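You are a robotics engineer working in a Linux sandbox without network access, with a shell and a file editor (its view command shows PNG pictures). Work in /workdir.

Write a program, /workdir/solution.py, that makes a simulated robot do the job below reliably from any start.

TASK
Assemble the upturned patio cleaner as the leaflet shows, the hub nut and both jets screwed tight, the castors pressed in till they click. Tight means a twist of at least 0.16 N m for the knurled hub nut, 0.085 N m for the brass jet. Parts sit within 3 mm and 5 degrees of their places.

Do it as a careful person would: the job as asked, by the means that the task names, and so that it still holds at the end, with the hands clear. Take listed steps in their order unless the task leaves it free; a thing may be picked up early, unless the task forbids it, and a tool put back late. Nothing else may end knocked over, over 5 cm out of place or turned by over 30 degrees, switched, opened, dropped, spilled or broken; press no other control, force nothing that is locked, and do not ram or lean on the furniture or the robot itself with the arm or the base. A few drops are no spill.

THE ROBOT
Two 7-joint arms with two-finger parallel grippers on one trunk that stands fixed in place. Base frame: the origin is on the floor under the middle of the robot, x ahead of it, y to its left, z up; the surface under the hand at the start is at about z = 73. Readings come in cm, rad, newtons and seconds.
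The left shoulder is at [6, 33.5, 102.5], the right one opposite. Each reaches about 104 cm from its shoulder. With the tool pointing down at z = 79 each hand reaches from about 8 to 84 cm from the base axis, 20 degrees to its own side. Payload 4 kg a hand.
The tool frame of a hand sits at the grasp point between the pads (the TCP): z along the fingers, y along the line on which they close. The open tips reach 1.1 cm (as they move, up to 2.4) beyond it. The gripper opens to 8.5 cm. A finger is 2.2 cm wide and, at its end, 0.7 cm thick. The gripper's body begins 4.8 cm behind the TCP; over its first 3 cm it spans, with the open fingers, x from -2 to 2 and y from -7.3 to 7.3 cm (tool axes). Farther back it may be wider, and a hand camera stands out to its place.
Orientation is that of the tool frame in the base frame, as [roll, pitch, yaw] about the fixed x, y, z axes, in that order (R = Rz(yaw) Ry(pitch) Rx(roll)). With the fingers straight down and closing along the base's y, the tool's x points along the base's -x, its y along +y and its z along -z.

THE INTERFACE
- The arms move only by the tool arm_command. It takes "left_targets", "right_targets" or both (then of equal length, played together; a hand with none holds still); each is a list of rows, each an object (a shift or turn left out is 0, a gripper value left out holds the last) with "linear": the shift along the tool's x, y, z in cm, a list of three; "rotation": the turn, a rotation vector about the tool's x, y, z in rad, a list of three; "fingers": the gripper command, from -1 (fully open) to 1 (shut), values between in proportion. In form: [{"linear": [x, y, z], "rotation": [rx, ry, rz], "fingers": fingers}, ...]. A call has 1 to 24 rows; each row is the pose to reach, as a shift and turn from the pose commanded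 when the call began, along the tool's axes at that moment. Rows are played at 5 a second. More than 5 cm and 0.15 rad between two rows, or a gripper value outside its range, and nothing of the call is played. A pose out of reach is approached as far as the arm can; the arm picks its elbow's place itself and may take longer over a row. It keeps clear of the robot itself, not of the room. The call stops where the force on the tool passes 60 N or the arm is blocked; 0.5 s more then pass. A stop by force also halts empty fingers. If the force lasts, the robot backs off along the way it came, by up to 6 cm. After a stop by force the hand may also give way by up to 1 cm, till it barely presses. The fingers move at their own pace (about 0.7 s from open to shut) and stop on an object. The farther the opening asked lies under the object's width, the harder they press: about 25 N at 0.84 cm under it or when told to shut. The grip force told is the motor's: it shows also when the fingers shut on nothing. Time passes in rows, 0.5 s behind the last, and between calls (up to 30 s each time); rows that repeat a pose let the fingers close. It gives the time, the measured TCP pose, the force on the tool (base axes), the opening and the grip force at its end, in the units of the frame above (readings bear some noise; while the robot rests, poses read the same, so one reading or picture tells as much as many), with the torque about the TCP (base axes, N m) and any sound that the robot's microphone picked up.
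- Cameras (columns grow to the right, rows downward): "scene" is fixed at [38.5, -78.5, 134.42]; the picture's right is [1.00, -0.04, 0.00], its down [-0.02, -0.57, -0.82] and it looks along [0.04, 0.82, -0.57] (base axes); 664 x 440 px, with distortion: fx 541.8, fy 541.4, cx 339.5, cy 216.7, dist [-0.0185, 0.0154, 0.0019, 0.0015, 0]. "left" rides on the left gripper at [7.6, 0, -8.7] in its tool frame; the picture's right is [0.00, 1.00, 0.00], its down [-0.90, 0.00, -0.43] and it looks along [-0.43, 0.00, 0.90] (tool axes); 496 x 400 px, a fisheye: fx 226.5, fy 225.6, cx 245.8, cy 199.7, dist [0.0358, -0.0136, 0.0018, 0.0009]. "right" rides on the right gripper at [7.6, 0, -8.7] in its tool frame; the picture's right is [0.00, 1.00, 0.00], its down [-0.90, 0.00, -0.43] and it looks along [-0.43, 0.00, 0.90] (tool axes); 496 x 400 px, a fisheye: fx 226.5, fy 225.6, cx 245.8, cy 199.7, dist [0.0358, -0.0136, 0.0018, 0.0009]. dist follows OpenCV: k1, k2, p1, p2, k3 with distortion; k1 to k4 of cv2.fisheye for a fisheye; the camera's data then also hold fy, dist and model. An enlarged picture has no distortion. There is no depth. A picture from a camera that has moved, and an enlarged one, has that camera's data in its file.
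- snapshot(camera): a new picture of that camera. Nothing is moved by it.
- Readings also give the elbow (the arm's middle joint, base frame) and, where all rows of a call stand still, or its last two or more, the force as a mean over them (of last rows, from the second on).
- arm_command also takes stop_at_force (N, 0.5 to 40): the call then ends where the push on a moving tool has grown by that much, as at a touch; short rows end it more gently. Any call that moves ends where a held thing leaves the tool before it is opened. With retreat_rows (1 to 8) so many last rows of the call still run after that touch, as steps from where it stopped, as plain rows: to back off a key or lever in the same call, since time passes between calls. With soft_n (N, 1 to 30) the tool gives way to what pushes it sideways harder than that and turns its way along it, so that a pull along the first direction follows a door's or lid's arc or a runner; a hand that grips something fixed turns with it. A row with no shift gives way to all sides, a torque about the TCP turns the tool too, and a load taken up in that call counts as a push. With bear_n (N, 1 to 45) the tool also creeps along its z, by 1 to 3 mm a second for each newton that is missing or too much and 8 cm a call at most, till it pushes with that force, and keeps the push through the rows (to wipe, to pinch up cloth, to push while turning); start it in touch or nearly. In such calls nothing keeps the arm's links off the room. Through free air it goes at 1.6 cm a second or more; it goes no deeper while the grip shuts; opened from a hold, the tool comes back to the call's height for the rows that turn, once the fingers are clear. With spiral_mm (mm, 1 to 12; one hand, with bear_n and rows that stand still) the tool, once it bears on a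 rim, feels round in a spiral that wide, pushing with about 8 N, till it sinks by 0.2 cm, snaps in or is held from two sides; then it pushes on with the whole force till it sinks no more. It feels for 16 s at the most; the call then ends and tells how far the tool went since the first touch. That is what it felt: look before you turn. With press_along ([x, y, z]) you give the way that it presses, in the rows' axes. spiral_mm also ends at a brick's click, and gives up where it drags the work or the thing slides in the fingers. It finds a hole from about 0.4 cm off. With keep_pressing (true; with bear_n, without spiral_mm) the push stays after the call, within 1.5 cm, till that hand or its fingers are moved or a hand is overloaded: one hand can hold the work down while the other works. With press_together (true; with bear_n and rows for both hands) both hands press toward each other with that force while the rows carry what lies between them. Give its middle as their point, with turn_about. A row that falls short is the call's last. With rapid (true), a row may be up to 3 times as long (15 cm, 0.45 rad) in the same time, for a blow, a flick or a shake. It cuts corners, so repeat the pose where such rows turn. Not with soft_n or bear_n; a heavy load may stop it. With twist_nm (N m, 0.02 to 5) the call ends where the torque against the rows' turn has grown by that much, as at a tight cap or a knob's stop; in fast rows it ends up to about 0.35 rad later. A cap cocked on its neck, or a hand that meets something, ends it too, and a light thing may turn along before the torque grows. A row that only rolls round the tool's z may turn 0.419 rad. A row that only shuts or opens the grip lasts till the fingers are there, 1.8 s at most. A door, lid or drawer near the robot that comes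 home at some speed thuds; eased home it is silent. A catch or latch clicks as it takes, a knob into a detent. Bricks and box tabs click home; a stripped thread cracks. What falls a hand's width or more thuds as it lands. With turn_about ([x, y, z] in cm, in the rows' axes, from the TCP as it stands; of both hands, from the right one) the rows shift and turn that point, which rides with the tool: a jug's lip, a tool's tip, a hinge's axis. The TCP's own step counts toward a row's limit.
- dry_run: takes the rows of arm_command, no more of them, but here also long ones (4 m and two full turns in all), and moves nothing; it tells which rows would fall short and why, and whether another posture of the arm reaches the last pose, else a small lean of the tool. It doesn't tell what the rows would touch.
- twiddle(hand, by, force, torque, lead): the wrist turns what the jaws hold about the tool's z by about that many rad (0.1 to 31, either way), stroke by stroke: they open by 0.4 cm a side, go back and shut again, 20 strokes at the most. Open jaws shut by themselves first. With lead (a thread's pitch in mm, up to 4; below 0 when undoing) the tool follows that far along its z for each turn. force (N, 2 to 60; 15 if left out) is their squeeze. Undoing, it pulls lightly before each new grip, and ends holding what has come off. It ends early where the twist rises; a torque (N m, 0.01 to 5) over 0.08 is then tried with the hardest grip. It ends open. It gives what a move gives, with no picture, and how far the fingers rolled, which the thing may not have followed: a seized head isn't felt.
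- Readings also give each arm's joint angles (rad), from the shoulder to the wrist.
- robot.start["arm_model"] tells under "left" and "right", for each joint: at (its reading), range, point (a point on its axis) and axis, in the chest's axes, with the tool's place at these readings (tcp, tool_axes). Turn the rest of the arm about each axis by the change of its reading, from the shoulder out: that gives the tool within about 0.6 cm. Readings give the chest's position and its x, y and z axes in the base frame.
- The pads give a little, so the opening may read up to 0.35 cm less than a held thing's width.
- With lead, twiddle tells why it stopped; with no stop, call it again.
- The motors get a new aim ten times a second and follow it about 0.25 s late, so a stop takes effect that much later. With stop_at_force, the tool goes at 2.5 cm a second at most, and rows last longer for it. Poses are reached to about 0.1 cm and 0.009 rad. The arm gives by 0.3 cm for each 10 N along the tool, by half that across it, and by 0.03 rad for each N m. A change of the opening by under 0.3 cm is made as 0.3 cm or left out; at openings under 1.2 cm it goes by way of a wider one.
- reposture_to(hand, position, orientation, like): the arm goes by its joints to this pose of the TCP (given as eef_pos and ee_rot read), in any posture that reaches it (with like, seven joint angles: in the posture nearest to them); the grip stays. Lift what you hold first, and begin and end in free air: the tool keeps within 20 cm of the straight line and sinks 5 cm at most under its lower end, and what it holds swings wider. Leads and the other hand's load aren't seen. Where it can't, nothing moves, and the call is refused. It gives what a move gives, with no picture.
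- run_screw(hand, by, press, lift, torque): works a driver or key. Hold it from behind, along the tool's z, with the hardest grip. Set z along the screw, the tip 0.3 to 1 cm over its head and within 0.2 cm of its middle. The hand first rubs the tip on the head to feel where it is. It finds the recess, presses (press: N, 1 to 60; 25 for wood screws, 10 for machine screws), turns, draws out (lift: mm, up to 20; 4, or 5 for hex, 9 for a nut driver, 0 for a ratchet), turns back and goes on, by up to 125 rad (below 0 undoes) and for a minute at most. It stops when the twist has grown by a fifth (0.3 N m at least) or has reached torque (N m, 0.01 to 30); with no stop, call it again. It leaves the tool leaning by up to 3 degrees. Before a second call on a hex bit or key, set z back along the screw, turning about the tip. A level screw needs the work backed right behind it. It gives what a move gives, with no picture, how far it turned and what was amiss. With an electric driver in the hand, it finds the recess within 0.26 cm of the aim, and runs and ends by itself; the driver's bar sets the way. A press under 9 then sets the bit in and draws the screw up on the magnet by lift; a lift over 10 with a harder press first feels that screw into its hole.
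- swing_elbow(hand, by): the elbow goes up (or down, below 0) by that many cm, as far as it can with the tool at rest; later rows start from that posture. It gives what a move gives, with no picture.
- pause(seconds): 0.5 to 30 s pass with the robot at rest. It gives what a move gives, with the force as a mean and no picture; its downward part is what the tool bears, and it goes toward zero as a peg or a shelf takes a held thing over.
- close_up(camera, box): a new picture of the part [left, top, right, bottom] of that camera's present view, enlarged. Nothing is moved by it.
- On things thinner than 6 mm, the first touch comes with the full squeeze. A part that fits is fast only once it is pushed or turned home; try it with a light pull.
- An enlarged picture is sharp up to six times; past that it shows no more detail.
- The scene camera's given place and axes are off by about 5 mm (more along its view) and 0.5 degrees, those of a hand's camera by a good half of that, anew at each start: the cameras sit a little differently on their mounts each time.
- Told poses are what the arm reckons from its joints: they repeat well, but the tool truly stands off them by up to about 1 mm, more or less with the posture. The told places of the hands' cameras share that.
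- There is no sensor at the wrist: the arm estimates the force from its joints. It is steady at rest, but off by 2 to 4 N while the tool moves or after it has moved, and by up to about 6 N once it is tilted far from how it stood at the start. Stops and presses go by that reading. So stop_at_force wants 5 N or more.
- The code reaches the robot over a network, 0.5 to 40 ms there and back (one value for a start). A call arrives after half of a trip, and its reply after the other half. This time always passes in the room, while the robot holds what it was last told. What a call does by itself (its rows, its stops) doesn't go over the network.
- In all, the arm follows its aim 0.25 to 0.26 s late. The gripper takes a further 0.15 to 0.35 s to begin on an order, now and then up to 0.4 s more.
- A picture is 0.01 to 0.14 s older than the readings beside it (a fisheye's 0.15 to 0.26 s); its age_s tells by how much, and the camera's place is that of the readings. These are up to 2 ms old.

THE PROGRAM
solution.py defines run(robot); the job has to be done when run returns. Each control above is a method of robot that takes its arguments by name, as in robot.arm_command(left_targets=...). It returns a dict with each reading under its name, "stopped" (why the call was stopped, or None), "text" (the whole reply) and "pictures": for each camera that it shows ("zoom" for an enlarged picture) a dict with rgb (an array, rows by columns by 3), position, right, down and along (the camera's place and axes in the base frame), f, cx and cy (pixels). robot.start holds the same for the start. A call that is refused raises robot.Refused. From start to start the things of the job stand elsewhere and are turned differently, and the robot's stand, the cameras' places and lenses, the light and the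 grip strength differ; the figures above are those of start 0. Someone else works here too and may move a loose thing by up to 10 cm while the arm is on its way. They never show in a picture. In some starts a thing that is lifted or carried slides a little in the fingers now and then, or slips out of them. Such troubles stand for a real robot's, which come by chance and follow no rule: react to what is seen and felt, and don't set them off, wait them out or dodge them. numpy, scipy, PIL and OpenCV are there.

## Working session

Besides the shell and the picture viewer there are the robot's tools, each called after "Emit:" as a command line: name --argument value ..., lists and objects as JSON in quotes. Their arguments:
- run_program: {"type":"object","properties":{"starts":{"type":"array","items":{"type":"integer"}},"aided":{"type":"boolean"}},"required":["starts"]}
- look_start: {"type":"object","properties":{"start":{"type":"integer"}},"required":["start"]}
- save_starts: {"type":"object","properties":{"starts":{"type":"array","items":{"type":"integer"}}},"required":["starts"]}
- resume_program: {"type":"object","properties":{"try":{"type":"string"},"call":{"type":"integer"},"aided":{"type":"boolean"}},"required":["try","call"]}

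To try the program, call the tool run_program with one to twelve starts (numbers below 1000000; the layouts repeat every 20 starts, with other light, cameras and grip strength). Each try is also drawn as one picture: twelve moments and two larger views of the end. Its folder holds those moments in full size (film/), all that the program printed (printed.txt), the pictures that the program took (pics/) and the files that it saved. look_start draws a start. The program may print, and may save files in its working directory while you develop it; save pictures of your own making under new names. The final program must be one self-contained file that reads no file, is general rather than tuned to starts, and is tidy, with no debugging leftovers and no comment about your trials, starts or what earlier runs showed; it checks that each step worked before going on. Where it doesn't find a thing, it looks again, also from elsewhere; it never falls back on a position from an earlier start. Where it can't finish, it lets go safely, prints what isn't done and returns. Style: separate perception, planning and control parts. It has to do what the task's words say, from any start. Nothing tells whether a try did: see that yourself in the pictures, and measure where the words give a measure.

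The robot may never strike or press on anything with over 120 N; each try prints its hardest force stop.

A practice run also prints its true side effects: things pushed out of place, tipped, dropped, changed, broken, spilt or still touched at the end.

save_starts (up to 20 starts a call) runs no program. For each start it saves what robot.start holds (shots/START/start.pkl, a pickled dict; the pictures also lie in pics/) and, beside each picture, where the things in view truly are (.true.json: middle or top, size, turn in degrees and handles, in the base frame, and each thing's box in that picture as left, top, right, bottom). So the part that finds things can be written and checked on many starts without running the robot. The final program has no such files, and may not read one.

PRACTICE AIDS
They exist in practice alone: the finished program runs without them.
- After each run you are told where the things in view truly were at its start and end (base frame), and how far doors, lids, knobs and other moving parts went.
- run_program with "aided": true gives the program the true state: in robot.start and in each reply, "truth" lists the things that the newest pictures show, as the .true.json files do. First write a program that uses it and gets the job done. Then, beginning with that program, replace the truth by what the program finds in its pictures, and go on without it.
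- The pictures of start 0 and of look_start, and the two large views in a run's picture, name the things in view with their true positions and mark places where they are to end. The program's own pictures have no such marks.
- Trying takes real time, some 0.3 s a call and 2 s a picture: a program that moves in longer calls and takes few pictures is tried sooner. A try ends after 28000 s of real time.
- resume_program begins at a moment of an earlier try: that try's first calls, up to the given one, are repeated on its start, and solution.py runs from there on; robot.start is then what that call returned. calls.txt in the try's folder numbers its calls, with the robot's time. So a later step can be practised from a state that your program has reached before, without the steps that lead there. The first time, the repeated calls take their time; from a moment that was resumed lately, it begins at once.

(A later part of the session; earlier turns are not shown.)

Emit:
run_program --starts '[82,83,85,86,87,89]' --aided true

```text
start 82: the program ran to its end; ended at 2734 s after 1710 calls; force stops 0; side effects: none; picture: runs/035_start82/film.png
truly, at the start (base frame, cm): patio cleaner deck middle [49.4, 0.4, 75.9], turned -86.0 degrees; ball bearing middle [46.6, 16.3, 73.6], turned -97.0 degrees; seal collar middle [36.6, 25.7, 73.4], turned -150.0 degrees; spray bar middle [55.4, 21.9, 73.6], turned 1.0 degrees; knurled hub nut middle [30.8, 12.8, 73.7], turned -49.0 degrees; castor middle [30.5, 4.8, 74.0], turned 128.0 degrees; castor middle [30.9, -2.5, 74.0], turned -45.0 degrees; castor middle [29.5, -10.9, 74.0], turned 126.0 degrees; castor middle [41.6, -26.0, 74.0], turned -146.0 degrees; brass jet middle [33.3, -27.2, 73.8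], turned 42.0 degrees; brass jet middle [63.2, -16.3, 73.8], turned -128.0 degrees; grease tin middle [53.5, 32.3, 73.8], turned -75.0 degrees; cup seal middle [49.8, -33.8, 73.4], turned -90.0 degrees; brown mailer right inner wall middle [38.7, 33.7, 73.1], turned to -0.0 degrees (shut 90.0, open 0.0); leaflet middle [80.1, 2.4, 86.3], turned -94.0 degrees; cup seal middle [42.9, -34.1, 73.4], turned -90.0 degrees
truly, at the end (base frame, cm): patio cleaner deck middle [50.2, -1.7, 75.9], turned -87.0 degrees; ball bearing middle [50.2, -1.7, 74.8], turned -105.0 degrees; seal collar middle [50.2, -1.7, 75.9], turned -158.0 degrees; spray bar middle [50.2, -1.7, 76.9], turned 94.0 degrees; knurled hub nut middle [50.2, -1.7, 78.3], turned 35.0 degrees; castor middle [40.9, -12.8, 76.9], turned -87.0 degrees; castor middle [59.6, 8.1, 76.9], turned -87.0 degrees; castor middle [10.0, -16.2, 5.6], turned -80.0 degrees; castor middle [60.7, -11.6, 76.9], turned -87.0 degrees; brass jet middle [49.6, 6.1, 77.9], turned -11.0 degrees; brass jet middle [50.8, -9.5, 77.9], turned -177.0 degrees; alloy pump head middle [36.0, -57.0, 75.5], turned -90.0 degrees; brown mailer front wall middle [31.3, 51.5, 73.1], turned to 0.0 degrees (shut 90.0, open 0.0); brown mailer middle [38.7, 51.5, 73.1], turned -90.0 degrees; brown mailer right front ear middle [31.4, 41.0, 73.1], turned to -0.0 degrees (shut 90.0, open 0.0); seal retainer middle [36.5, -40.2, 73.5], turned -90.0 degrees
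truly, parts that move: brown mailer right inner wall turns from 90 (shut) to 0 (open) degrees: -0 at the start, -0 to -0 on the way, -0 at the end; brown mailer right wall top turns from 90 (shut) to 0 (open) degrees: -0 at the start, -0 to -0 on the way, -0 at the end; brown mailer right outer wall turns from 90 (shut) to 0 (open) degrees: -0 at the start, -0 to -0 on the way, -0 at the end; brown mailer right front ear turns from 90 (shut) to 0 (open) degrees: -0 at the start, -0 to -0 on the way, -0 at the end; brown mailer right lid wing turns from 90 (shut) to 0 (open) degrees: 0 at the start, 0 to 0 on the way, 0 at the end; brown mailer right back ear turns from 90 (shut) to 0 (open) degrees: 0 at the start, 0 to 0 on the way, 0 at the end; brown mailer front wall turns from 90 (shut) to 0 (open) degrees: 0 at the start, 0 to 0 on the way, 0 at the end; brown mailer left front ear turns from 90 (shut) to 0 (open) degrees: -0 at the start, -0 to -0 on the way, -0 at the end
[502] Setback: the hub nut lies otherwise than planned for
[733] Setback: the brass jet can't be fitted as it is held
[1354] Setback: the castor isn't where it was seen
[1432] Setback: the castor lies otherwise than planned for
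[1565] Setback: the castor left the fingers
[1707] Setback: no castor is to be seen
[1710] Not done: castor

start 83: the program ran to its end; ended at 867 s after 680 calls; force stops 0; side effects: none; picture: runs/035_start83/film.png
truly, at the start (base frame, cm): patio cleaner deck middle [55.9, 4.6, 75.9], turned -88.0 degrees; ball bearing middle [62.7, 26.4, 73.6], turned 109.0 degrees; seal collar middle [33.3, -3.6, 73.4], turned -65.0 degrees; spray bar middle [50.2, 26.6, 73.6], turned -175.0 degrees; knurled hub nut middle [37.0, 2.2, 73.7], turned -65.0 degrees; castor middle [64.4, -18.9, 74.0], turned 71.0 degrees; castor middle [40.4, 18.2, 74.0], turned 178.0 degrees; castor middle [54.6, -19.8, 74.0], turned 85.0 degrees; castor middle [39.4, -15.7, 74.0], turned -19.0 degrees; brass jet middle [46.4, -19.3, 73.8], turned 112.0 degrees; brass jet middle [67.3, -9.9, 73.8], turned 140.0 degrees; cup seal middle [47.9, -29.1, 73.4], turned -90.0 degrees; cup seal middle [54.8, -28.8, 73.4], turned -90.0 degrees; brown mailer right inner wall middle [43.7, 38.7, 73.1], turned to -0.0 degrees (shut 90.0, open 0.0); grease tin middle [58.5, 37.3, 73.8], turned -75.0 degrees; cup seal middle [41.8, -28.6, 73.4], turned -90.0 degrees
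truly, at the end (base frame, cm): patio cleaner deck middle [55.9, 4.6, 75.9], turned -88.0 degrees; ball bearing middle [55.8, 4.6, 74.8], turned 111.0 degrees; seal collar middle [47.3, 8.4, 73.8], turned -144.0 degrees; spray bar middle [50.2, 26.6, 73.6], turned -175.0 degrees; knurled hub nut middle [37.0, 2.2, 73.7], turned -65.0 degrees; castor middle [64.4, -18.9, 74.0], turned 71.0 degrees; castor middle [40.4, 18.2, 74.0], turned 178.0 degrees; castor middle [54.6, -19.8, 74.0], turned 85.0 degrees; castor middle [39.4, -15.7, 74.0], turned -19.0 degrees; brass jet middle [46.4, -19.3, 73.8], turned 112.0 degrees; brass jet middle [67.3, -9.9, 73.8], turned 140.0 degrees; alloy pump head middle [41.0, -52.0, 75.5], turned -90.0 degrees; brown mailer right front ear middle [36.4, 46.0, 73.1], turned to -0.0 degrees (shut 90.0, open 0.0); brown mailer front wall middle [36.3, 56.5, 73.1], turned to 0.0 degrees (shut 90.0, open 0.0); brown mailer right outer wall middle [43.7, 44.9, 73.1], turned to -0.0 degrees (shut 90.0, open 0.0); brown mailer middle [43.7, 56.5, 73.1], turned -90.0 degrees
truly, parts that move: brown mailer right inner wall turns from 90 (shut) to 0 (open) degrees: -0 at the start, -0 to -0 on the way, -0 at the end; brown mailer right wall top turns from 90 (shut) to 0 (open) degrees: -0 at the start, -0 to -0 on the way, -0 at the end; brown mailer right outer wall turns from 90 (shut) to 0 (open) degrees: -0 at the start, -0 to -0 on the way, -0 at the end; brown mailer right front ear turns from 90 (shut) to 0 (open) degrees: -0 at the start, -0 to -0 on the way, -0 at the end; brown mailer right back ear turns from 90 (shut) to 0 (open) degrees: 0 at the start, 0 to 0 on the way, 0 at the end; brown mailer front wall turns from 90 (shut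) to 0 (open) degrees: 0 at the start, 0 to 0 on the way, 0 at the end; brown mailer right lid wing turns from 90 (shut) to 0 (open) degrees: 0 at the start, 0 to 0 on the way, 0 at the end
[286] Setback: the blue collar isn't where it was seen
[680] Not done: blue collar, spray bar, hub nut, brass jet, brass jet, castor, castor, castor, castor

start 85: the program ran to its end; ended at 1953 s after 1237 calls; force stops 0; side effects: none; picture: runs/035_start85/film.png
truly, at the start (base frame, cm): patio cleaner deck middle [48.0, 8.5, 75.9], turned -90.0 degrees; ball bearing middle [63.3, 8.0, 73.6], turned 168.0 degrees; seal collar middle [66.8, 31.2, 73.4], turned -114.0 degrees; spray bar middle [36.7, 31.2, 73.6], turned 135.0 degrees; knurled hub nut middle [30.8, 16.1, 73.7], turned -38.0 degrees; castor middle [29.7, 1.6, 74.0], turned 16.0 degrees; castor middle [29.8, -8.9, 74.0], turned 10.0 degrees; castor middle [63.5, -8.4, 74.0], turned 111.0 degrees; castor middle [39.5, -6.1, 76.2], turned -112.0 degrees; brass jet middle [40.6, -16.0, 73.8], turned -20.0 degrees; brass jet middle [54.7, -14.8, 73.8], turned -122.0 degrees; cup seal middle [49.8, -23.8, 73.4], turned -90.0 degrees; hollow dowel middle [56.5, -24.0, 73.6], turned -90.0 degrees; cup seal middle [42.9, -24.1, 73.4], turned -90.0 degrees; seal retainer middle [49.7, -30.4, 73.5], turned -90.0 degrees; hollow dowel middle [56.5, -30.5, 73.6], turned -90.0 degrees
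truly, at the end (base frame, cm): patio cleaner deck middle [45.7, 11.5, 75.9], turned -101.0 degrees; ball bearing middle [45.7, 11.6, 74.8], turned -113.0 degrees; seal collar middle [45.7, 11.6, 75.9], turned -124.0 degrees; spray bar middle [45.7, 11.6, 76.9], turned -102.0 degrees; knurled hub nut middle [45.7, 11.5, 78.3], turned -55.0 degrees; castor middle [29.7, 1.6, 74.0], turned 16.0 degrees; castor middle [29.8, -8.9, 74.0], turned 10.0 degrees; castor middle [63.5, -8.4, 74.0], turned 111.0 degrees; castor middle [39.5, -6.1, 76.2], turned -112.0 degrees; brass jet middle [47.3, 19.2, 77.7], turned 153.0 degrees; brass jet middle [41.1, 6.1, 74.2], turned 76.0 degrees; alloy pump head middle [36.0, -47.0, 75.5], turned -90.0 degrees; brown mailer right front ear middle [31.4, 51.0, 73.1], turned to -0.0 degrees (shut 90.0, open 0.0); brown mailer right outer wall middle [38.7, 49.9, 73.1], turned to -0.0 degrees (shut 90.0, open 0.0); brown mailer right wall top middle [38.7, 46.7, 73.1], turned to -0.0 degrees (shut 90.0, open 0.0); brown mailer right inner wall middle [38.7, 43.7, 73.1], turned to -0.0 degrees (shut 90.0, open 0.0)
truly, parts that move: brown mailer right inner wall turns from 90 (shut) to 0 (open) degrees: -0 at the start, -0 to -0 on the way, -0 at the end; brown mailer right wall top turns from 90 (shut) to 0 (open) degrees: -0 at the start, -0 to -0 on the way, -0 at the end; brown mailer right outer wall turns from 90 (shut) to 0 (open) degrees: -0 at the start, -0 to -0 on the way, -0 at the end; brown mailer right front ear turns from 90 (shut) to 0 (open) degrees: -0 at the start, -0 to -0 on the way, -0 at the end; brown mailer right back ear turns from 90 (shut) to 0 (open) degrees: 0 at the start, 0 to 0 on the way, 0 at the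 end; brown mailer right lid wing turns from 90 (shut) to 0 (open) degrees: 0 at the start, 0 to 0 on the way, 0 at the end; brown mailer front wall turns from 90 (shut) to 0 (open) degrees: 0 at the start, 0 to 0 on the way, 0 at the end
[418] Setback: the spray bar isn't where it was seen
[905] Setback: the brass jet isn't where it was seen
[979] Setback: the brass jet lies otherwise than planned for
[998] Setback: the brass jet isn't where it was seen
[1068] Setback: the left hand was stopped: stopped in row 1 (left hand): the force on the tool changed by as much as was asked; the commanded pose now lies on the row's line, as far along as the tool got
[1139] Setback: the right hand was stopped: stopped in row 1 (right hand): the force on the tool changed by as much as was asked; the commanded pose now lies on the row's line, as far along as the tool got
[1237] Not done: brass jet, castor, castor, castor, castor

start 86: the program ran to its end; ended at 530 s after 402 calls; force stops 0; side effects: none; picture: runs/035_start86/film.png
truly, at the start (base frame, cm): patio cleaner deck middle [53.0, 8.5, 75.9], turned -90.0 degrees; ball bearing middle [52.5, 24.8, 73.6], turned 62.0 degrees; seal collar middle [69.1, 18.8, 73.4], turned 170.0 degrees; spray bar middle [36.0, 16.7, 73.6], turned -90.0 degrees; knurled hub nut middle [65.5, 27.6, 73.7], turned 77.0 degrees; castor middle [35.7, -6.1, 74.0], turned 31.0 degrees; castor middle [37.1, 3.2, 74.0], turned -96.0 degrees; castor middle [68.2, -0.4, 74.0], turned 157.0 degrees; castor middle [68.4, -16.6, 74.0], turned -159.0 degrees; brass jet middle [40.7, -15.7, 73.8], turned -55.0 degrees; brass jet middle [50.4, -15.6, 73.8], turned -134.0 degrees; cup seal middle [47.9, -24.1, 73.4],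 turned -90.0 degrees; cup seal middle [54.8, -23.8, 73.4], turned -90.0 degrees; cup seal middle [41.8, -23.6, 73.4], turned -90.0 degrees; hollow dowel middle [61.5, -24.0, 73.6], turned -90.0 degrees; seal retainer middle [54.7, -30.4, 73.5], turned -90.0 degrees
truly, at the end (base frame, cm): patio cleaner deck middle [57.8, 15.2, 75.9], turned -90.0 degrees; ball bearing middle [57.8, 15.2, 74.8], turned 62.0 degrees; seal collar middle [55.6, 12.4, 73.8], turned -180.0 degrees; spray bar middle [36.0, 16.7, 73.6], turned -90.0 degrees; knurled hub nut middle [65.5, 27.6, 73.7], turned 77.0 degrees; castor middle [35.7, -6.1, 74.0], turned 31.0 degrees; castor middle [37.1, 3.2, 74.0], turned -96.0 degrees; castor middle [68.2, -0.4, 74.0], turned 157.0 degrees; castor middle [68.4, -16.6, 74.0], turned -159.0 degrees; brass jet middle [40.7, -15.7, 73.8], turned -55.0 degrees; brass jet middle [50.4, -15.6, 73.8], turned -134.0 degrees; alloy pump head middle [41.0, -47.0, 75.5], turned -90.0 degrees; brown mailer right front ear middle [36.4, 51.0, 73.1], turned to -0.0 degrees (shut 90.0, open 0.0); brown mailer right outer wall middle [43.7, 49.9, 73.1], turned to -0.0 degrees (shut 90.0, open 0.0); brown mailer right wall top middle [43.7, 46.7, 73.1], turned to -0.0 degrees (shut 90.0, open 0.0); brown mailer front wall middle [36.3, 61.5, 73.1], turned to 0.0 degrees (shut 90.0, open 0.0)
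truly, parts that move: brown mailer right inner wall turns from 90 (shut) to 0 (open) degrees: -0 at the start, -0 to -0 on the way, -0 at the end; brown mailer right wall top turns from 90 (shut) to 0 (open) degrees: -0 at the start, -0 to -0 on the way, -0 at the end; brown mailer right outer wall turns from 90 (shut) to 0 (open) degrees: -0 at the start, -0 to -0 on the way, -0 at the end; brown mailer right front ear turns from 90 (shut) to 0 (open) degrees: -0 at the start, -0 to -0 on the way, -0 at the end; brown mailer right back ear turns from 90 (shut) to 0 (open) degrees: 0 at the start, 0 to 0 on the way, 0 at the end; brown mailer front wall turns from 90 (shut) to 0 (open) degrees: 0 at the start, 0 to 0 on the way, 0 at the end; brown mailer right lid wing turns from 90 (shut) to 0 (open) degrees: 0 at the start, 0 to 0 on the way, 0 at the end
[279] Setback: the right hand was stopped: stopped in row 3 (right hand): the force on the tool changed by as much as was asked; the commanded pose now lies on the row's line, as far along as the tool got
[357] Setback: the blue collar lies otherwise than planned for
[392] Setback: the blue collar is hidden from the hand's camera
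[402] Not done: blue collar, spray bar, hub nut, brass jet, brass jet, castor, castor, castor, castor

start 87: the program ran to its end; ended at 2848 s after 1744 calls; force stops 0; side effects: pc castor3 on the floor; picture: runs/035_start87/film.png
truly, at the start (base frame, cm): patio cleaner deck middle [44.5, 1.1, 75.9], turned -179.0 degrees; ball bearing middle [52.2, 17.9, 73.6], turned 92.0 degrees; seal collar middle [41.2, 18.2, 73.4], turned -121.0 degrees; spray bar middle [35.2, 24.5, 73.6], turned 177.0 degrees; knurled hub nut middle [26.0, -16.7, 73.7], turned -24.0 degrees; castor middle [45.3, -23.4, 74.0], turned -26.0 degrees; castor middle [48.3, -14.8, 74.0], turned -98.0 degrees; castor middle [25.7, -0.5, 74.0], turned -34.0 degrees; castor middle [56.5, -26.5, 74.0], turned -149.0 degrees; brass jet middle [33.3, -13.4, 73.8], turned 110.0 degrees; brass jet middle [26.9, -27.1, 73.8], turned 54.0 degrees; leaflet middle [72.6, 1.2, 86.3], turned -98.0 degrees; cup seal middle [44.8, -33.8, 73.4], turned -90.0 degrees; cup seal middle [37.9, -34.1, 73.4], turned -90.0 degrees; hollow dowel middle [51.5, -34.0, 73.6], turned -90.0 degrees; seal retainer middle [44.7, -40.4, 73.5], turned -90.0 degrees
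truly, at the end (base frame, cm): patio cleaner deck middle [43.8, 1.3, 75.9], turned -177.0 degrees; ball bearing middle [43.8, 1.3, 74.8], turned 29.0 degrees; seal collar middle [43.8, 1.3, 75.9], turned -97.0 degrees; spray bar middle [43.8, 1.3, 76.9], turned -177.0 degrees; knurled hub nut middle [43.8, 1.3, 78.3], turned -152.0 degrees; castor middle [52.6, 11.7, 76.9], turned -177.0 degrees; castor middle [33.8, -9.1, 76.9], turned -177.0 degrees; castor middle [53.6, -8.1, 76.9], turned -177.0 degrees; castor middle [65.3, -22.0, 1.0], turned 175.0 degrees; brass jet middle [36.0, 0.9, 77.9], turned -87.0 degrees; brass jet middle [51.6, 1.7, 77.9], turned -117.0 degrees; alloy pump head middle [31.0, -57.0, 75.5], turned -90.0 degrees; brown mailer middle [33.7, 51.5, 73.1], turned -90.0 degrees; brown mailer front wall middle [26.3, 51.5, 73.1], turned to 0.0 degrees (shut 90.0, open 0.0); seal retainer middle [31.5, -40.2, 73.5], turned -90.0 degrees; brown mailer back wall middle [41.1, 51.5, 73.1], turned to -0.0 degrees (shut 90.0, open 0.0)
truly, parts that move: brown mailer right inner wall turns from 90 (shut) to 0 (open) degrees: -0 at the start, -0 to -0 on the way, -0 at the end; brown mailer right wall top turns from 90 (shut) to 0 (open) degrees: -0 at the start, -0 to -0 on the way, -0 at the end; brown mailer right front ear turns from 90 (shut) to 0 (open) degrees: -0 at the start, -0 to -0 on the way, -0 at the end; brown mailer right outer wall turns from 90 (shut) to 0 (open) degrees: -0 at the start, -0 to -0 on the way, -0 at the end; brown mailer right lid wing turns from 90 (shut) to 0 (open) degrees: 0 at the start, 0 to 0 on the way, 0 at the end; brown mailer right back ear turns from 90 (shut) to 0 (open) degrees: 0 at the start,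 0 to 0 on the way, 0 at the end; brown mailer front wall turns from 90 (shut) to 0 (open) degrees: 0 at the start, 0 to 0 on the way, 0 at the end; brown mailer back wall turns from 90 (shut) to 0 (open) degrees: -0 at the start, -0 to -0 on the way, -0 at the end
[514] Setback: the hub nut lies otherwise than planned for
[1243] Setback: the castor left the fingers
[1374] Setback: the castor doesn't sit right
[1461] Setback: the castor isn't where it was seen
[1741] Setback: no castor is to be seen
[1744] Not done: castor

start 89: the program ran to its end; ended at 680 s after 500 calls; force stops 0; side effects: none; picture: runs/035_start89/film.png
truly, at the start (base frame, cm): patio cleaner deck middle [46.4, -1.0, 75.9], turned -94.0 degrees; ball bearing middle [29.0, -15.1, 73.6], turned -141.0 degrees; seal collar middle [58.6, 22.6, 73.4], turned -157.0 degrees; spray bar middle [50.1, 14.9, 73.6], turned 7.0 degrees; knurled hub nut middle [32.1, 22.1, 73.7], turned 1.0 degrees; castor middle [43.2, -27.1, 74.0], turned 70.0 degrees; castor middle [51.8, -24.1, 74.0], turned -95.0 degrees; castor middle [65.0, -29.8, 74.0], turned 125.0 degrees; castor middle [57.5, -23.7, 74.0], turned -132.0 degrees; brass jet middle [28.3, 5.1, 73.8], turned 20.0 degrees; brass jet middle [61.2, 2.2, 73.8], turned 111.0 degrees; cup seal middle [49.8, -33.8, 73.4], turned -90.0 degrees; hollow dowel middle [56.5, -34.0, 73.6], turned -90.0 degrees; cup seal middle [42.9, -34.1, 73.4], turned -90.0 degrees; cup seal middle [36.8, -33.6, 73.4], turned -90.0 degrees; seal retainer middle [49.7, -40.4, 73.5], turned -90.0 degrees
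truly, at the end (base frame, cm): patio cleaner deck middle [46.4, -1.0, 75.9], turned -94.0 degrees; ball bearing middle [46.4, -1.0, 74.8], turned 42.0 degrees; seal collar middle [46.4, -1.0, 75.9], turned 122.0 degrees; spray bar middle [44.6, 3.7, 74.0], turned 16.0 degrees; knurled hub nut middle [32.1, 22.1, 73.7], turned 1.0 degrees; castor middle [43.2, -27.1, 74.0], turned 70.0 degrees; castor middle [51.8, -24.1, 74.0], turned -95.0 degrees; castor middle [65.0, -29.8, 74.0], turned 125.0 degrees; castor middle [57.5, -23.7, 74.0], turned -132.0 degrees; brass jet middle [28.3, 5.1, 73.8], turned 20.0 degrees; brass jet middle [61.2, 2.2, 73.8], turned 111.0 degrees; alloy pump head middle [36.0, -57.0, 75.5], turned -90.0 degrees; brown mailer front wall middle [31.3, 51.5, 73.1], turned to 0.0 degrees (shut 90.0, open 0.0); brown mailer middle [38.7, 51.5, 73.1], turned -90.0 degrees; brown mailer right front ear middle [31.4, 41.0, 73.1], turned to -0.0 degrees (shut 90.0, open 0.0); seal retainer middle [36.5, -40.2, 73.5], turned -90.0 degrees
truly, parts that move: brown mailer right inner wall turns from 90 (shut) to 0 (open) degrees: -0 at the start, -0 to -0 on the way, -0 at the end; brown mailer right wall top turns from 90 (shut) to 0 (open) degrees: -0 at the start, -0 to -0 on the way, -0 at the end; brown mailer right front ear turns from 90 (shut) to 0 (open) degrees: -0 at the start, -0 to -0 on the way, -0 at the end; brown mailer right outer wall turns from 90 (shut) to 0 (open) degrees: -0 at the start, -0 to -0 on the way, -0 at the end; brown mailer right lid wing turns from 90 (shut) to 0 (open) degrees: 0 at the start, 0 to 0 on the way, 0 at the end; brown mailer right back ear turns from 90 (shut) to 0 (open) degrees: 0 at the start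, 0 to 0 on the way, 0 at the end; brown mailer front wall turns from 90 (shut) to 0 (open) degrees: 0 at the start, 0 to 0 on the way, 0 at the end; brown mailer left front ear turns from 90 (shut) to 0 (open) degrees: -0 at the start, -0 to -0 on the way, -0 at the end
[398] Setback: the spray bar lies otherwise than planned for
[411] Setback: a finger met something at the spray bar
[479] Setback: the spray bar lies otherwise than planned for
[486] Setback: the left hand fell short
[500] Not done: spray bar, hub nut, brass jet, brass jet, castor, castor, castor, castor
```

```bash
cd /workdir && ls && ls tries 2>/dev/null | tail -20; wc -l src/* dev/*.py; cat tools/lg.sh; cat tools/build.sh
```

```text
dev
pics
runs
shots
solution.py
src
start0
tools
   129 src/a_geometry.py
   157 src/b_solids.py
   231 src/c_models.py
   237 src/d_vision.py
   454 src/e_perception.py
    66 src/f_kinematics.py
   467 src/g_planning.py
   217 src/h_control.py
   542 src/i_task.py
    48 dev/base.py
    46 dev/builders.py
    44 dev/bundle.py
    23 dev/drop.py
    17 dev/e1.py
    18 dev/e2.py
     5 dev/e3.py
    13 dev/e4.py
     4 dev/e5.py
   127 dev/hooks.py
    47 dev/measure.py
     1 dev/model0.py
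    15 dev/off.py
    64 dev/x.py
  2972 total
# lg.sh DIR FROM TO
awk -v a=$2 -v b=$3 '{ if (match($0,/^\[[0-9]+/)) n=substr($0,2,RLENGTH-1)+0; if (n>=a && n<=b) print }' /workdir/runs/$1/log.txt | sed 's/stopped in row \([0-9]*\) ([a-z]* hand): the force on the tool changed.*/TOUCH r\1/; s/the twist at the wrist rose to the torque asked for/TIGHT/; s/arm_command //; s/stop_at_force/sf/; s/ \+/ /g; s/ [0-9]*s c[-0-9]*\]/]/' | cut -c1-${4:-200}
cd /workdir; cat src/*.py > solution.py; [ "$1" = final ] || cat dev/hooks.py >> solution.py; [ -n "$2" ] && cat $2 >> solution.py; python3 -c "import ast;ast.parse(open('solution.py').read())"; wc -l solution.py
```

```bash
cd /workdir && cat src/i_task.py
```

```text
# ======================================================================================
# The job
# ======================================================================================

SURVEY_HEIGHT = 98.0
STATIONS = {"left": [(35, 31), (59, 31), (59, 11), (35, 11)], "right": [(35, -28), (59, -28), (59, -9), (35, -9)]}
SURVEY_SHIFTS = [(0, 0), (-3, 4), (-1, -4)]
SETBACKS_ALLOWED = 6


class Job:
    def __init__(self, robot):
        self.link = Link(robot)
        self.arms = [Arm(self.link, side) for side in STATIONS]
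        self.bench = Bench()
        self.done = set()
        self.seen = set()
        self.searched = set()
        self.lost = set()
        self.touched_up = set()
        self.clicks_before = {}
        self.surveys = 0
        self.stale = True
        self.errand = None

    # Getting about

    def park(self, arm):
        if not arm.parked:
            self.cross(arm, pointing_down((32, arm.sign * 50, 104), math.pi))
            arm.parked = True

    def cross(self, arm, target):
        route = Planner(self.bench).route(arm, target)
        if route is None:
            raise Setback(f"the {arm.side} arm can't reach its pose", changed=False)
        arm.cross(*route, target)

    def lift(self, arm):
        """Rise until the hand and its load are above the deck and all on it."""
        arm.rise(TABLE + HOVER - apply(arm.pose, arm.bulk)[:, 2].min())

    def travel(self, arm, target):
        """Go to a pose over the table, with the other arm out of the way."""
        for other in self.arms:
            if other is not arm:
                self.lift(other)
                self.park(other)
        self.errand = arm, target
        if math.hypot(*difference(arm.pose, target)[:2]) < 1.5 and angle_between(arm.pose, target) < 0.2:
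            arm.reach(target)
            return
        self.lift(arm)
        spare = max(0.0, TABLE + HOVER - apply(target, arm.bulk)[:, 2].min())
        self.cross(arm, raised(target, spare))
        if spare > 0.3:
            arm.reach(target)

    # Looking

    def survey(self):
        """Look over the whole table, each time from other places."""
        offset = SURVEY_SHIFTS[self.surveys % len(SURVEY_SHIFTS)]
        self.surveys += 1
        wide, close = [], []
        for arm in sorted(self.arms, key=lambda arm: arm.parked):
            for station in STATIONS[arm.side]:
                below = np.r_[np.add(station, offset), TABLE]
                self.travel(arm, pointing_down((below[0] - EYE[0], below[1], SURVEY_HEIGHT), math.pi))
                if not arm.load:
                    arm.set_gap(OPEN)
                    if arm.mount_match < 0.88:
                        arm.calibrate()
                wide.append(arm.look(below, 18.5))
                close += [arm.look(below + corner, 9.0) for corner in grid((-6.5, 6.5), (-5.5, 5.5), [0.0])]
                for view in wide[-1:] + close[-4:] if arm.load else ():
                    view.paint(view.clear, apply(arm.pose, arm.load.bulk), 0, 0.4)
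        missing = [seat.kind for step in STEPS for seat in step if seat not in self.bench.fitted]
        for arm in self.arms:
            if arm.load:
                missing.remove(arm.load.kind)
        self.searched.clear()
        if not self.bench.update(wide, close, {kind: missing.count(kind) for kind in missing}):
            raise Setback("the deck isn't to be seen")
        self.stale = False

    def look_at_part(self, arm, part, afresh):
        """Bring a loose part's pose up to date from where the hand is; afresh, all its poses are weighed anew."""
        kind = part.kind
        view = arm.look(part.middle, kind.radius + 1.8)
        screens = [thing.screen for thing in self.bench.things if thing is not part and thing.away(part.middle) < 20]
        shown = in_sight(kind.shape.cloud[::20], part.pose, view, screens).mean()
        if shown < 0.2:
            if afresh:
                raise Setback(f"the {kind.name} is hidden from the hand's camera", changed=False)
            return
        seen = settle(kind, part.pose, [view], screens, (0.2, 0.12, 0.07, 0.04, 0.025, 0.02))
        if shown < 0.5 and seen.score > 0.25:
            part.pose = seen.pose
            return
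        if afresh or seen.score < 0.6:
            tile = np.r_[part.middle[:2], self.bench.ground(part.middle)]
            poses = [*kind.rests, *kind.perches, *kind.falls]
            seen = likeliest(seen, *search(kind, poses, [view], [tile], 1.5, screens))
        tumbled = settle(kind, seen.pose, [view], screens, tumbled=True)
        if max(seen.score, tumbled.score) < 0.6:
            tumbled = likeliest(tumbled, find_tumbled(part, view, screens))
        if tumbled.score > max(0.55, seen.score + 0.05):
            seen = self.bench.surfaced(tumbled, view)
        if seen.score < 0.45 or self.bench.is_seated(seen) and not self.bench.is_seated(part):
            self.bench.mirages.append(part)
            raise Setback(f"the {kind.name} isn't where it was seen")
        part.pose, part.score = seen.pose, seen.score

    def look_in_hand(self, arm):
        held = arm.held
        seen = find_held(held.kind, held.pose, arm.pose, arm.look(held.middle, min(held.kind.radius + 1.0, 6.0)))
        if seen.score < 0.35:
            raise Setback(f"the {held.kind.name} can't be made out in the fingers", changed=False)
        arm.load.grasp.tool = inverse(seen.pose) @ arm.pose

    def look_at_seat(self, arm, seat, covered=False):
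        """Bring the deck's pose up to date, as this arm sees it at a seat, covered or not; gives the close picture."""
        bench = self.bench
        screens = [arm.held.screen] if arm.load else []
        if not bench.follow_deck(arm.look((bench.deck.pose + bench.home(seat))[:3, 3] / 2, 14.0), screens):
            raise Setback("the deck isn't where it was seen")
        view = arm.look(bench.home(seat)[:3, 3] + UP, 3.8)
        screens.append((Shape(BOWL), bench.deck.pose))
        if seat in bench.fitted:
            screens.append(bench.part_on(seat).screen)
        place = bench.place(seat)[:3, 3]
        for reach in (0.3, 1.0):
            pose, score = find_near(bench.assembly(seat), bench.deck.pose, place, view, screens, reach)
            if score > 0.4:
                bench.deck.pose = shift(*apply(pose, place) - bench.home(seat)[:3, 3]) @ bench.deck.pose
                bench.vote_on_key(pose, view, screens)
                return view
            if covered:
                return view
        raise Setback(f"the {seat.kind.name}'s seat can't be made out")

    def inspect(self, arm, seat):
        """Look how the part stands on its seat, and note that; gives its height over its place."""
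        bench = self.bench
        view = self.look_at_seat(arm, seat, covered=True)
        screens = [(Shape(BOWL, *bench.assembly(seat).solids), bench.deck.pose)]
        seen = find_seated(seat, bench.home(seat), heading(bench.fitted.pop(seat)[:3, 0]), view, screens)
        if seen.score < 0.4:
            raise Missing(f"the {seat.kind.name} isn't on its seat")
        stance = inverse(bench.home(seat)) @ seen.pose
        highest = seat.slack + (0.6 if seat.twist else 0.35)
        if math.hypot(*stance[:2, 3]) > 0.35 or stance[2, 3] > highest or lean(stance) > 0.15:
            bench.loose.append(seen)
            raise Setback(f"the {seat.kind.name} doesn't sit right", changed=False)
        yaw = 0.0 if seat.kind is BAR else heading(stance[:3, 0])
        bench.fitted[seat] = shift(z=np.clip(stance[2, 3], 0, seat.slack)) @ turn(z=yaw)
        self.seen.add(seat)
        return stance[2, 3]

    def visit(self, seat):
        """Go and inspect a seat."""
        over = self.bench.home(seat)[:3, 3] + (seat.kind.radius if seat.kind is CASTOR else 0.0) * UP + 6.0 * UP
        arm, _ = self.come_over(seat, [pointing_down(over, index * math.pi / 6) for index in range(12)], 4.0)
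        arm.set_gap(4.0)
        self.inspect(arm, seat)

    def look_for_strays(self, seats):
        """Look whether a part stands on a seat unnoticed, if one is missing or was lost; tells whether so."""
        bench, kind = self.bench, seats[0].kind
        for seat in seats:
            if seat not in self.searched and (kind in self.lost or len(bench.loose_of(kind)) < len(seats)):
                self.searched.add(seat)
                self.seen.discard(seat)
                self.clicks_before.setdefault(seat, self.link.clicks)
                bench.fitted[seat] = np.eye(4)
                bench.loose = [part for part in bench.loose if not bench.is_seated(part)]
                with contextlib.suppress(Missing):
                    self.visit(seat)
                    for part in sorted(bench.loose_of(kind), key=lambda part: -part.score)[len(seats) - 1:]:
                        bench.loose.remove(part)
                    return True
        self.lost.discard(kind)
        return False

    # Handling

    def choose(self, seats):
        """A loose part for one of these seats, and the goals of its next move."""
        parts = self.bench.loose_of(seats[0].kind)
        if not parts:
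            raise Setback(f"no {seats[0].kind.name} is to be seen")
        goals = seat_goals(self.bench, seats)
        planners = [(Planner(self.bench, part, seats), part) for part in parts]
        options = [(planner.transfer(self.arms, part, goals), goals) for planner, part in planners]
        for planner, part in planners:
            if not any(move and move.cost < 4.5 for move, _ in options):
                options.append(planner.detour(self.arms, part, goals))
        if not any(move for move, _ in options):
            options = [(planner.free(self.arms, part), []) for planner, part in planners]
        options = [(move, goals) for move, goals in options if move]
        if not options:
            raise Setback(f"there is no way to take the {seats[0].kind.name}")
        return min(options, key=lambda option: option[0].cost)

    def close_in(self, move, goals, seats):
        """Bring the hand to just over a part, looking and planning anew on the way; gives the move."""
        arm, part = move.arm, move.part
        sliding = isinstance(move, Slide)
        stages = [HOVER] if sliding else [HOVER, CLOSE_LOOK]
        heights = list(stages)
        for _ in range(6):
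            aimed = part.pose @ move.grasp.tool
            self.travel(arm, raised(aimed, heights[0]))
            high = heights.pop(0) == HOVER
            arm.set_gap(OPEN if high else move.grasp.width + move.grasp.spare)
            if high and self.bench.deck.away(part.middle) < DECK_WALL + 3.0:
                self.bench.follow_deck(arm.look(self.bench.deck.middle, 14.0), [])
            self.look_at_part(arm, part, afresh=high)
            planner = Planner(self.bench, part, seats)
            move = planner.free([arm], part) if sliding else planner.transfer([arm], part, goals)
            if move is None:
                raise Setback(f"the {part.kind.name} lies otherwise than planned for", changed=False)
            tool = part.pose @ move.grasp.tool
            if distance(tool, aimed) > 1.5 or angle_between(tool, aimed) > 0.2:
                heights = list(stages)
            if not heights:
                arm.set_gap(move.grasp.width + move.grasp.spare)
                arm.reach(raised(tool, 2.0))
                return move
        raise Setback(f"the {part.kind.name} doesn't look the same twice")

    def slide(self, move):
        """Move a part along the ground."""
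        arm, part = move.arm, move.part
        tool = part.pose @ move.grasp.tool
        if not arm.touch_down(raised(tool, 0.05), 0.3, 6.0):
            raise Setback(f"a finger met something at the {part.kind.name}")
        if move.pressing:
            arm.bear(8.0, 24, way=move.stroke)
        elif move.approach @ move.stroke < 0:
            arm.line(shift(*move.approach) @ arm.pose, 0.2, touch=7.0)
            arm.set_gap(0.0)
            arm.line(shift(*move.stroke) @ raised(arm.pose, 0.05), 0.3, touch=7.0)
            arm.set_gap(arm.gap + move.grasp.spare)
        else:
            arm.line(shift(*move.approach + move.stroke) @ arm.pose, 0.2, touch=7.0)
            arm.line(raised(tool, 0.1), 0.5)
        part.pose = move.goal.pose
        self.lift(arm)

    def pick(self, move):
        """Take a part from just over it."""
        arm, part = move.arm, move.part
        tool = part.pose @ move.grasp.tool
        if not arm.touch_down(tool, 0.4, 7.0):
            raise Setback(f"a finger met something at the {part.kind.name}")
        centred = arm.pose @ shift(y=(inverse(arm.pose) @ tool)[1, 3])
        grasp = dataclasses.replace(move.grasp, tool=inverse(part.pose) @ centred)
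        arm.set_gap(0.0)
        if not -0.45 < arm.gap - grasp.width < 0.3:
            raise Setback(f"the fingers missed the {part.kind.name}")
        self.bench.loose.remove(part)
        arm.load = Load(part.kind, grasp, part.pose)
        self.lift(arm)

    def let_go(self, arm):
        """Open the fingers a little, and rise clear of the part."""
        arm.set_gap(arm.gap + 1.1)
        closing = arm.pose[:3, 1]
        arm.line(shift(*4.0 * unit(UP - closing * closing[2])) @ arm.pose, 2.0)

    def lay_down(self, arm, goals):
        """Put the held part on the table, in one of these poses if it can be."""
        kind, grasp = arm.load.kind, arm.load.grasp
        goal, cost = Planner(self.bench).placing(arm, grasp, goals)
        pose, tool = (goal.pose, grasp.swung()) if np.isfinite(cost) else (arm.load.origin, grasp.tool)
        start, *way = descent(pose, tool, grasp.hinge)
        self.travel(arm, start)
        for waypoint in way:
            arm.reach(waypoint)
        if not arm.touch_down(raised(pose @ tool, -0.05), 0.2, 6.0) and distance(arm.pose, pose @ tool) > 1.0:
            raise Setback(f"something lies where the {kind.name} was to go")
        self.bench.loose.append(fallen(kind, pose))
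        self.let_go(arm)

    def aim(self, arm, seats):
        """Carry the held part to just over a seat, looking at both on the way; gives the goal."""
        def best_goal():
            goal, cost = Planner(self.bench, seats=seats).placing(arm, arm.load.grasp, seat_goals(self.bench, seats))
            if not np.isfinite(cost):
                raise Setback(f"the {arm.load.kind.name} can't be fitted as it is held", changed=False)
            return goal

        goal, near = best_goal(), False
        for _ in range(6):
            seats = [goal.seat]
            aimed = goal.pose @ arm.load.grasp.tool
            self.travel(arm, raised(aimed, goal.seat.entry + 2.0 if near else TABLE + HOVER - goal.pose[2, 3]))
            self.look_in_hand(arm)
            self.look_at_seat(arm, goal.seat, covered=near)
            goal = best_goal()
            tool = goal.pose @ arm.load.grasp.tool
            if near and distance(tool, aimed) < 0.4 and angle_between(tool, aimed) < 0.1:
                return goal
            near = distance(tool, aimed) < 1.5 and angle_between(tool, aimed) < 0.2
        raise Setback(f"the {arm.load.kind.name} can't be lined up with its seat", changed=False)

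    def insert(self, arm, seats):
        """Set the held part on one of the seats, as far as it goes without fastening, and let go."""
        goal = self.aim(arm, seats)
        seat, home = goal.seat, goal.pose @ arm.load.grasp.tool

        def height():
            return arm.pose[2, 3] - home[2, 3] - seat.slack

        self.clicks_before[seat] = self.link.clicks
        self.seen.discard(seat)
        self.searched.add(seat)
        arm.reach(raised(home, seat.entry + 0.35), 1.0)
        arm.line(raised(home, seat.slack - 0.15), 0.1 if seat.twist else 0.25, touch=6.0)
        if not seat.twist:
            for spiral in (None, 4.0, 4.0, 4.0):
                if height() > 0.3:
                    arm.bear(9.0, 3 if spiral else 14, spiral)
            if height() > 0.3:
                raise Setback(f"the {seat.kind.name} doesn't go onto its seat", changed=False)
            if seat.kind is not CASTOR:
                arm.bear(15.0, 8)
        self.bench.fitted[seat] = inverse(self.bench.home(seat)) @ arm.held.pose
        self.let_go(arm)
        return seat

    def come_over(self, seat, tools, gap, spare=0.0):
        """Bring a hand over a fitted part, above the cheapest of these tool poses; gives the arm and its index."""
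        planner = Planner(self.bench, seats=[seat])
        costs = np.array([planner.costs(arm, tools, gap, spare) + arm.parked for arm in self.arms])
        if not np.isfinite(costs.min()):
            raise Setback(f"no hand can get at the {seat.kind.name}", changed=False)
        side, index = np.unravel_index(costs.argmin(), costs.shape)
        self.travel(self.arms[side], raised(tools[index], 5.0))
        return self.arms[side], index

    def screw(self, seat):
        """Screw a part down until its twist is reached."""
        bench, width = self.bench, seat.kind.grips[0].width
        height = (0.9 if seat.kind is JET else 0.4) + tip_depth(width)

        def tools():
            yaw = heading(bench.part_on(seat).pose[:3, 0])
            return [pointing_down(bench.home(seat)[:3, 3] + height * UP, yaw + side * math.pi / 3) for side in range(6)]

        for _ in range(6):
            arm, _ = self.come_over(seat, tools(), width, 1.2)
            self.inspect(arm, seat)
            tool = min(tools(), key=lambda tool: angle_between(tool, arm.pose))
            arm.set_gap(width + 1.2)
            arm.reach(raised(tool, 2.5))
            for _ in range(3):
                arm.reach(frame(tool[:3, 3], arm.pose), 0.5, touch=8.0)
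                tight = arm.twiddle(7.0, seat.twist) and arm.twiddle(1.0, seat.twist)
                arm.set_gap(width + 1.2)
                if tight:
                    break
            arm.rise(5.0)
            if self.inspect(arm, seat) < 0.22 and tight:
                return
        raise Setback(f"the {seat.kind.name} doesn't screw down", changed=False)

    def swivel(self, seat):
        """Turn a castor that stands in its socket, by its wheel's faces, till it trails as the leaflet shows."""
        bench, width = self.bench, 1.26

        def tool(yaw):
            pose = bench.part_on(seat).pose
            return pointing_down(pose[:3, 3] + (WHEEL[2, 3] + 0.7 + tip_depth(width)) * UP, heading(pose[:3, 0]) + yaw)

        def error():
            return wrap(trailing_yaw(bench.deck) - heading(bench.fitted[seat][:3, 0]))

        for _ in range(3):
            if abs(error()) < 0.05:
                return
            arm, side = self.come_over(seat, [tool(0.0), tool(math.pi)], width + 1.2)
            self.inspect(arm, seat)
            start, sweep = tool(side * math.pi), error()
            room = arm.kinematics.limits[6] - arm.joints[6]
            sweep = np.clip(sweep, 0.15 - room[1], -0.15 - room[0])
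            arm.set_gap(width + 1.2)
            arm.reach(raised(start, 1.5))
            arm.reach(start, 0.5, touch=8.0)
            arm.set_gap(width - 0.3)
            for _ in range(2):
                arm.line(arm.pose @ turn(z=-sweep / 2), touch=15.0)
            bench.fitted[seat] = bench.fitted[seat] @ turn(z=sweep)
            self.let_go(arm)
            self.inspect(arm, seat)

    def press(self, seat):
        """Press a castor's wheel with the shut fingers until it clicks."""
        def tool(yaw):
            top = apply(self.bench.part_on(seat).pose, (-0.6, 0, WHEEL[2, 3] + 1.5))
            return pointing_down(top + tip_depth(0.0) * UP, yaw)

        angles = np.arange(12) * math.pi / 6
        arm, index = self.come_over(seat, [raised(tool(yaw), 0.2) for yaw in angles], 0.0)
        arm.set_gap(4.0)
        self.inspect(arm, seat)
        for force in (30.0, 37.0, 44.0):
            arm.set_gap(0.0)
            arm.reach(raised(tool(angles[index]), 0.6), 1.0)
            arm.line(raised(tool(angles[index]), -0.3), 0.15, touch=6.0)
            arm.bear(force, 16)
            arm.reach(raised(tool(angles[index]), 5.0), touch=None)
            arm.set_gap(4.0)
            if self.inspect(arm, seat) < 0.25 and self.link.clicks > self.clicks_before[seat]:
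                return
        raise Setback("the castor doesn't click", changed=False)

    def centre_bar(self, seat):
        """Shut the fingers on the bar's tube where it should be, which takes up its play on the key."""
        bench = self.bench

        def tools():
            middle = bench.deck.pose @ seat.place
            return [pointing_down(apply(middle, (x, 0, 0.1 + tip_depth(1.0))), heading(middle[:3, 0]) + yaw)
                    for x in (-5.0, 5.0) for yaw in (0.0, math.pi)]

        for _ in range(2):
            if abs(bench.bar_play) < 0.025:
                return
            arm, index = self.come_over(seat, [raised(tool, 1.5) for tool in tools()], 3.2)
            arm.set_gap(3.2)
            self.look_at_seat(arm, seat, covered=True)
            arm.reach(raised(tools()[index], 2.5))
            arm.reach(tools()[index], 0.5, touch=8.0)
            arm.set_gap(0.9)
            self.let_go(arm)
            self.lift(arm)
            self.look_at_seat(arm, seat, covered=True)

    # The steps

    def once(self, touch_up, seat):
        """Make one attempt at something that the job can do without."""
        if seat not in self.touched_up:
            self.touched_up.add(seat)
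            touch_up(seat)

    def advance(self, step):
        """Do the next piece of work on one of the leaflet's steps."""
        started = [seat for seat in step if seat in self.bench.fitted and seat not in self.done]
        if not started:
            seats = [seat for seat in step if seat not in self.done]
            if self.look_for_strays(seats):
                return
            move, goals = self.choose(seats)
            move = self.close_in(move, goals, seats)
            if isinstance(move, Slide):
                self.slide(move)
                return
            self.pick(move)
            if move.goal.seat is None:
                self.lay_down(move.arm, goals)
                return
            started = [self.insert(move.arm, seats)]
            self.inspect(move.arm, started[0])
        seat = started[0]
        if seat not in self.seen:
            self.visit(seat)
        if seat.twist:
            self.screw(seat)
            if seat.kind is JET and self.done.union([seat]).issuperset(step):
                self.once(self.centre_bar, STEPS[2][0])
        elif seat.kind is CASTOR:
            self.once(self.swivel, seat)
            self.press(seat)
        self.done.add(seat)
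        print(f"Fitted: {seat.kind.name}")

    def raise_hands(self):
        """Let go of what a hand has no hold on, and rise clear of the table."""
        for arm in self.arms:
            if not arm.load and arm.pose[2, 3] < TABLE + HOVER and arm.gap > 0.5:
                arm.set_gap(arm.gap + 0.6)
            self.lift(arm)

    def empty_hands(self):
        for arm in self.arms:
            if arm.load:
                planner, part = Planner(self.bench), Thing(arm.load.kind, arm.load.origin)
                goals = [Goal(pose, cost=2.0 * rank) for rank, poses in enumerate(resting_poses(part))
                         for places in planner.free_places(part.kind, poses, part.middle) for pose in places]
                self.lay_down(arm, goals or [Goal(part.pose)])

    def work(self):
        """Take the steps in their order, recovering from setbacks while there is hope."""
        upset = False
        for step in STEPS:
            setbacks = 0
            for _ in range(8 * len(step) + SETBACKS_ALLOWED):
                if self.done.issuperset(step) or setbacks > SETBACKS_ALLOWED:
                    break
                try:
                    if upset:
                        self.raise_hands()
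                    if self.stale:
                        self.survey()
                    self.empty_hands()
                    upset, self.errand = False, None
                    self.advance(step)
                except Setback as setback:
                    print(f"Setback: {setback}")
                    if self.errand:
                        self.errand[0].mishaps.append(self.errand[1])
                    setbacks, upset = setbacks + 1, True
                    self.stale |= setback.changed
                    if isinstance(setback, Slip):
                        self.lost.add(step[0].kind)
            if not self.done.issuperset(step):
                return

    def finish(self):
        """Leave the hands empty and clear, and tell what isn't done."""
        for tidy in (self.raise_hands, self.empty_hands, self.raise_hands,
                     *(functools.partial(self.park, arm) for arm in self.arms)):
            try:
                tidy()
            except Setback as setback:
                print(f"Setback: {setback}")
        missing = [seat.kind.name for step in STEPS for seat in step if seat not in self.done]
        print(f"Not done: {', '.join(missing)}" if missing else "The patio cleaner is assembled.")


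def run(robot):
    job = Job(robot)
    try:
        job.work()
    finally:
        job.finish()
```

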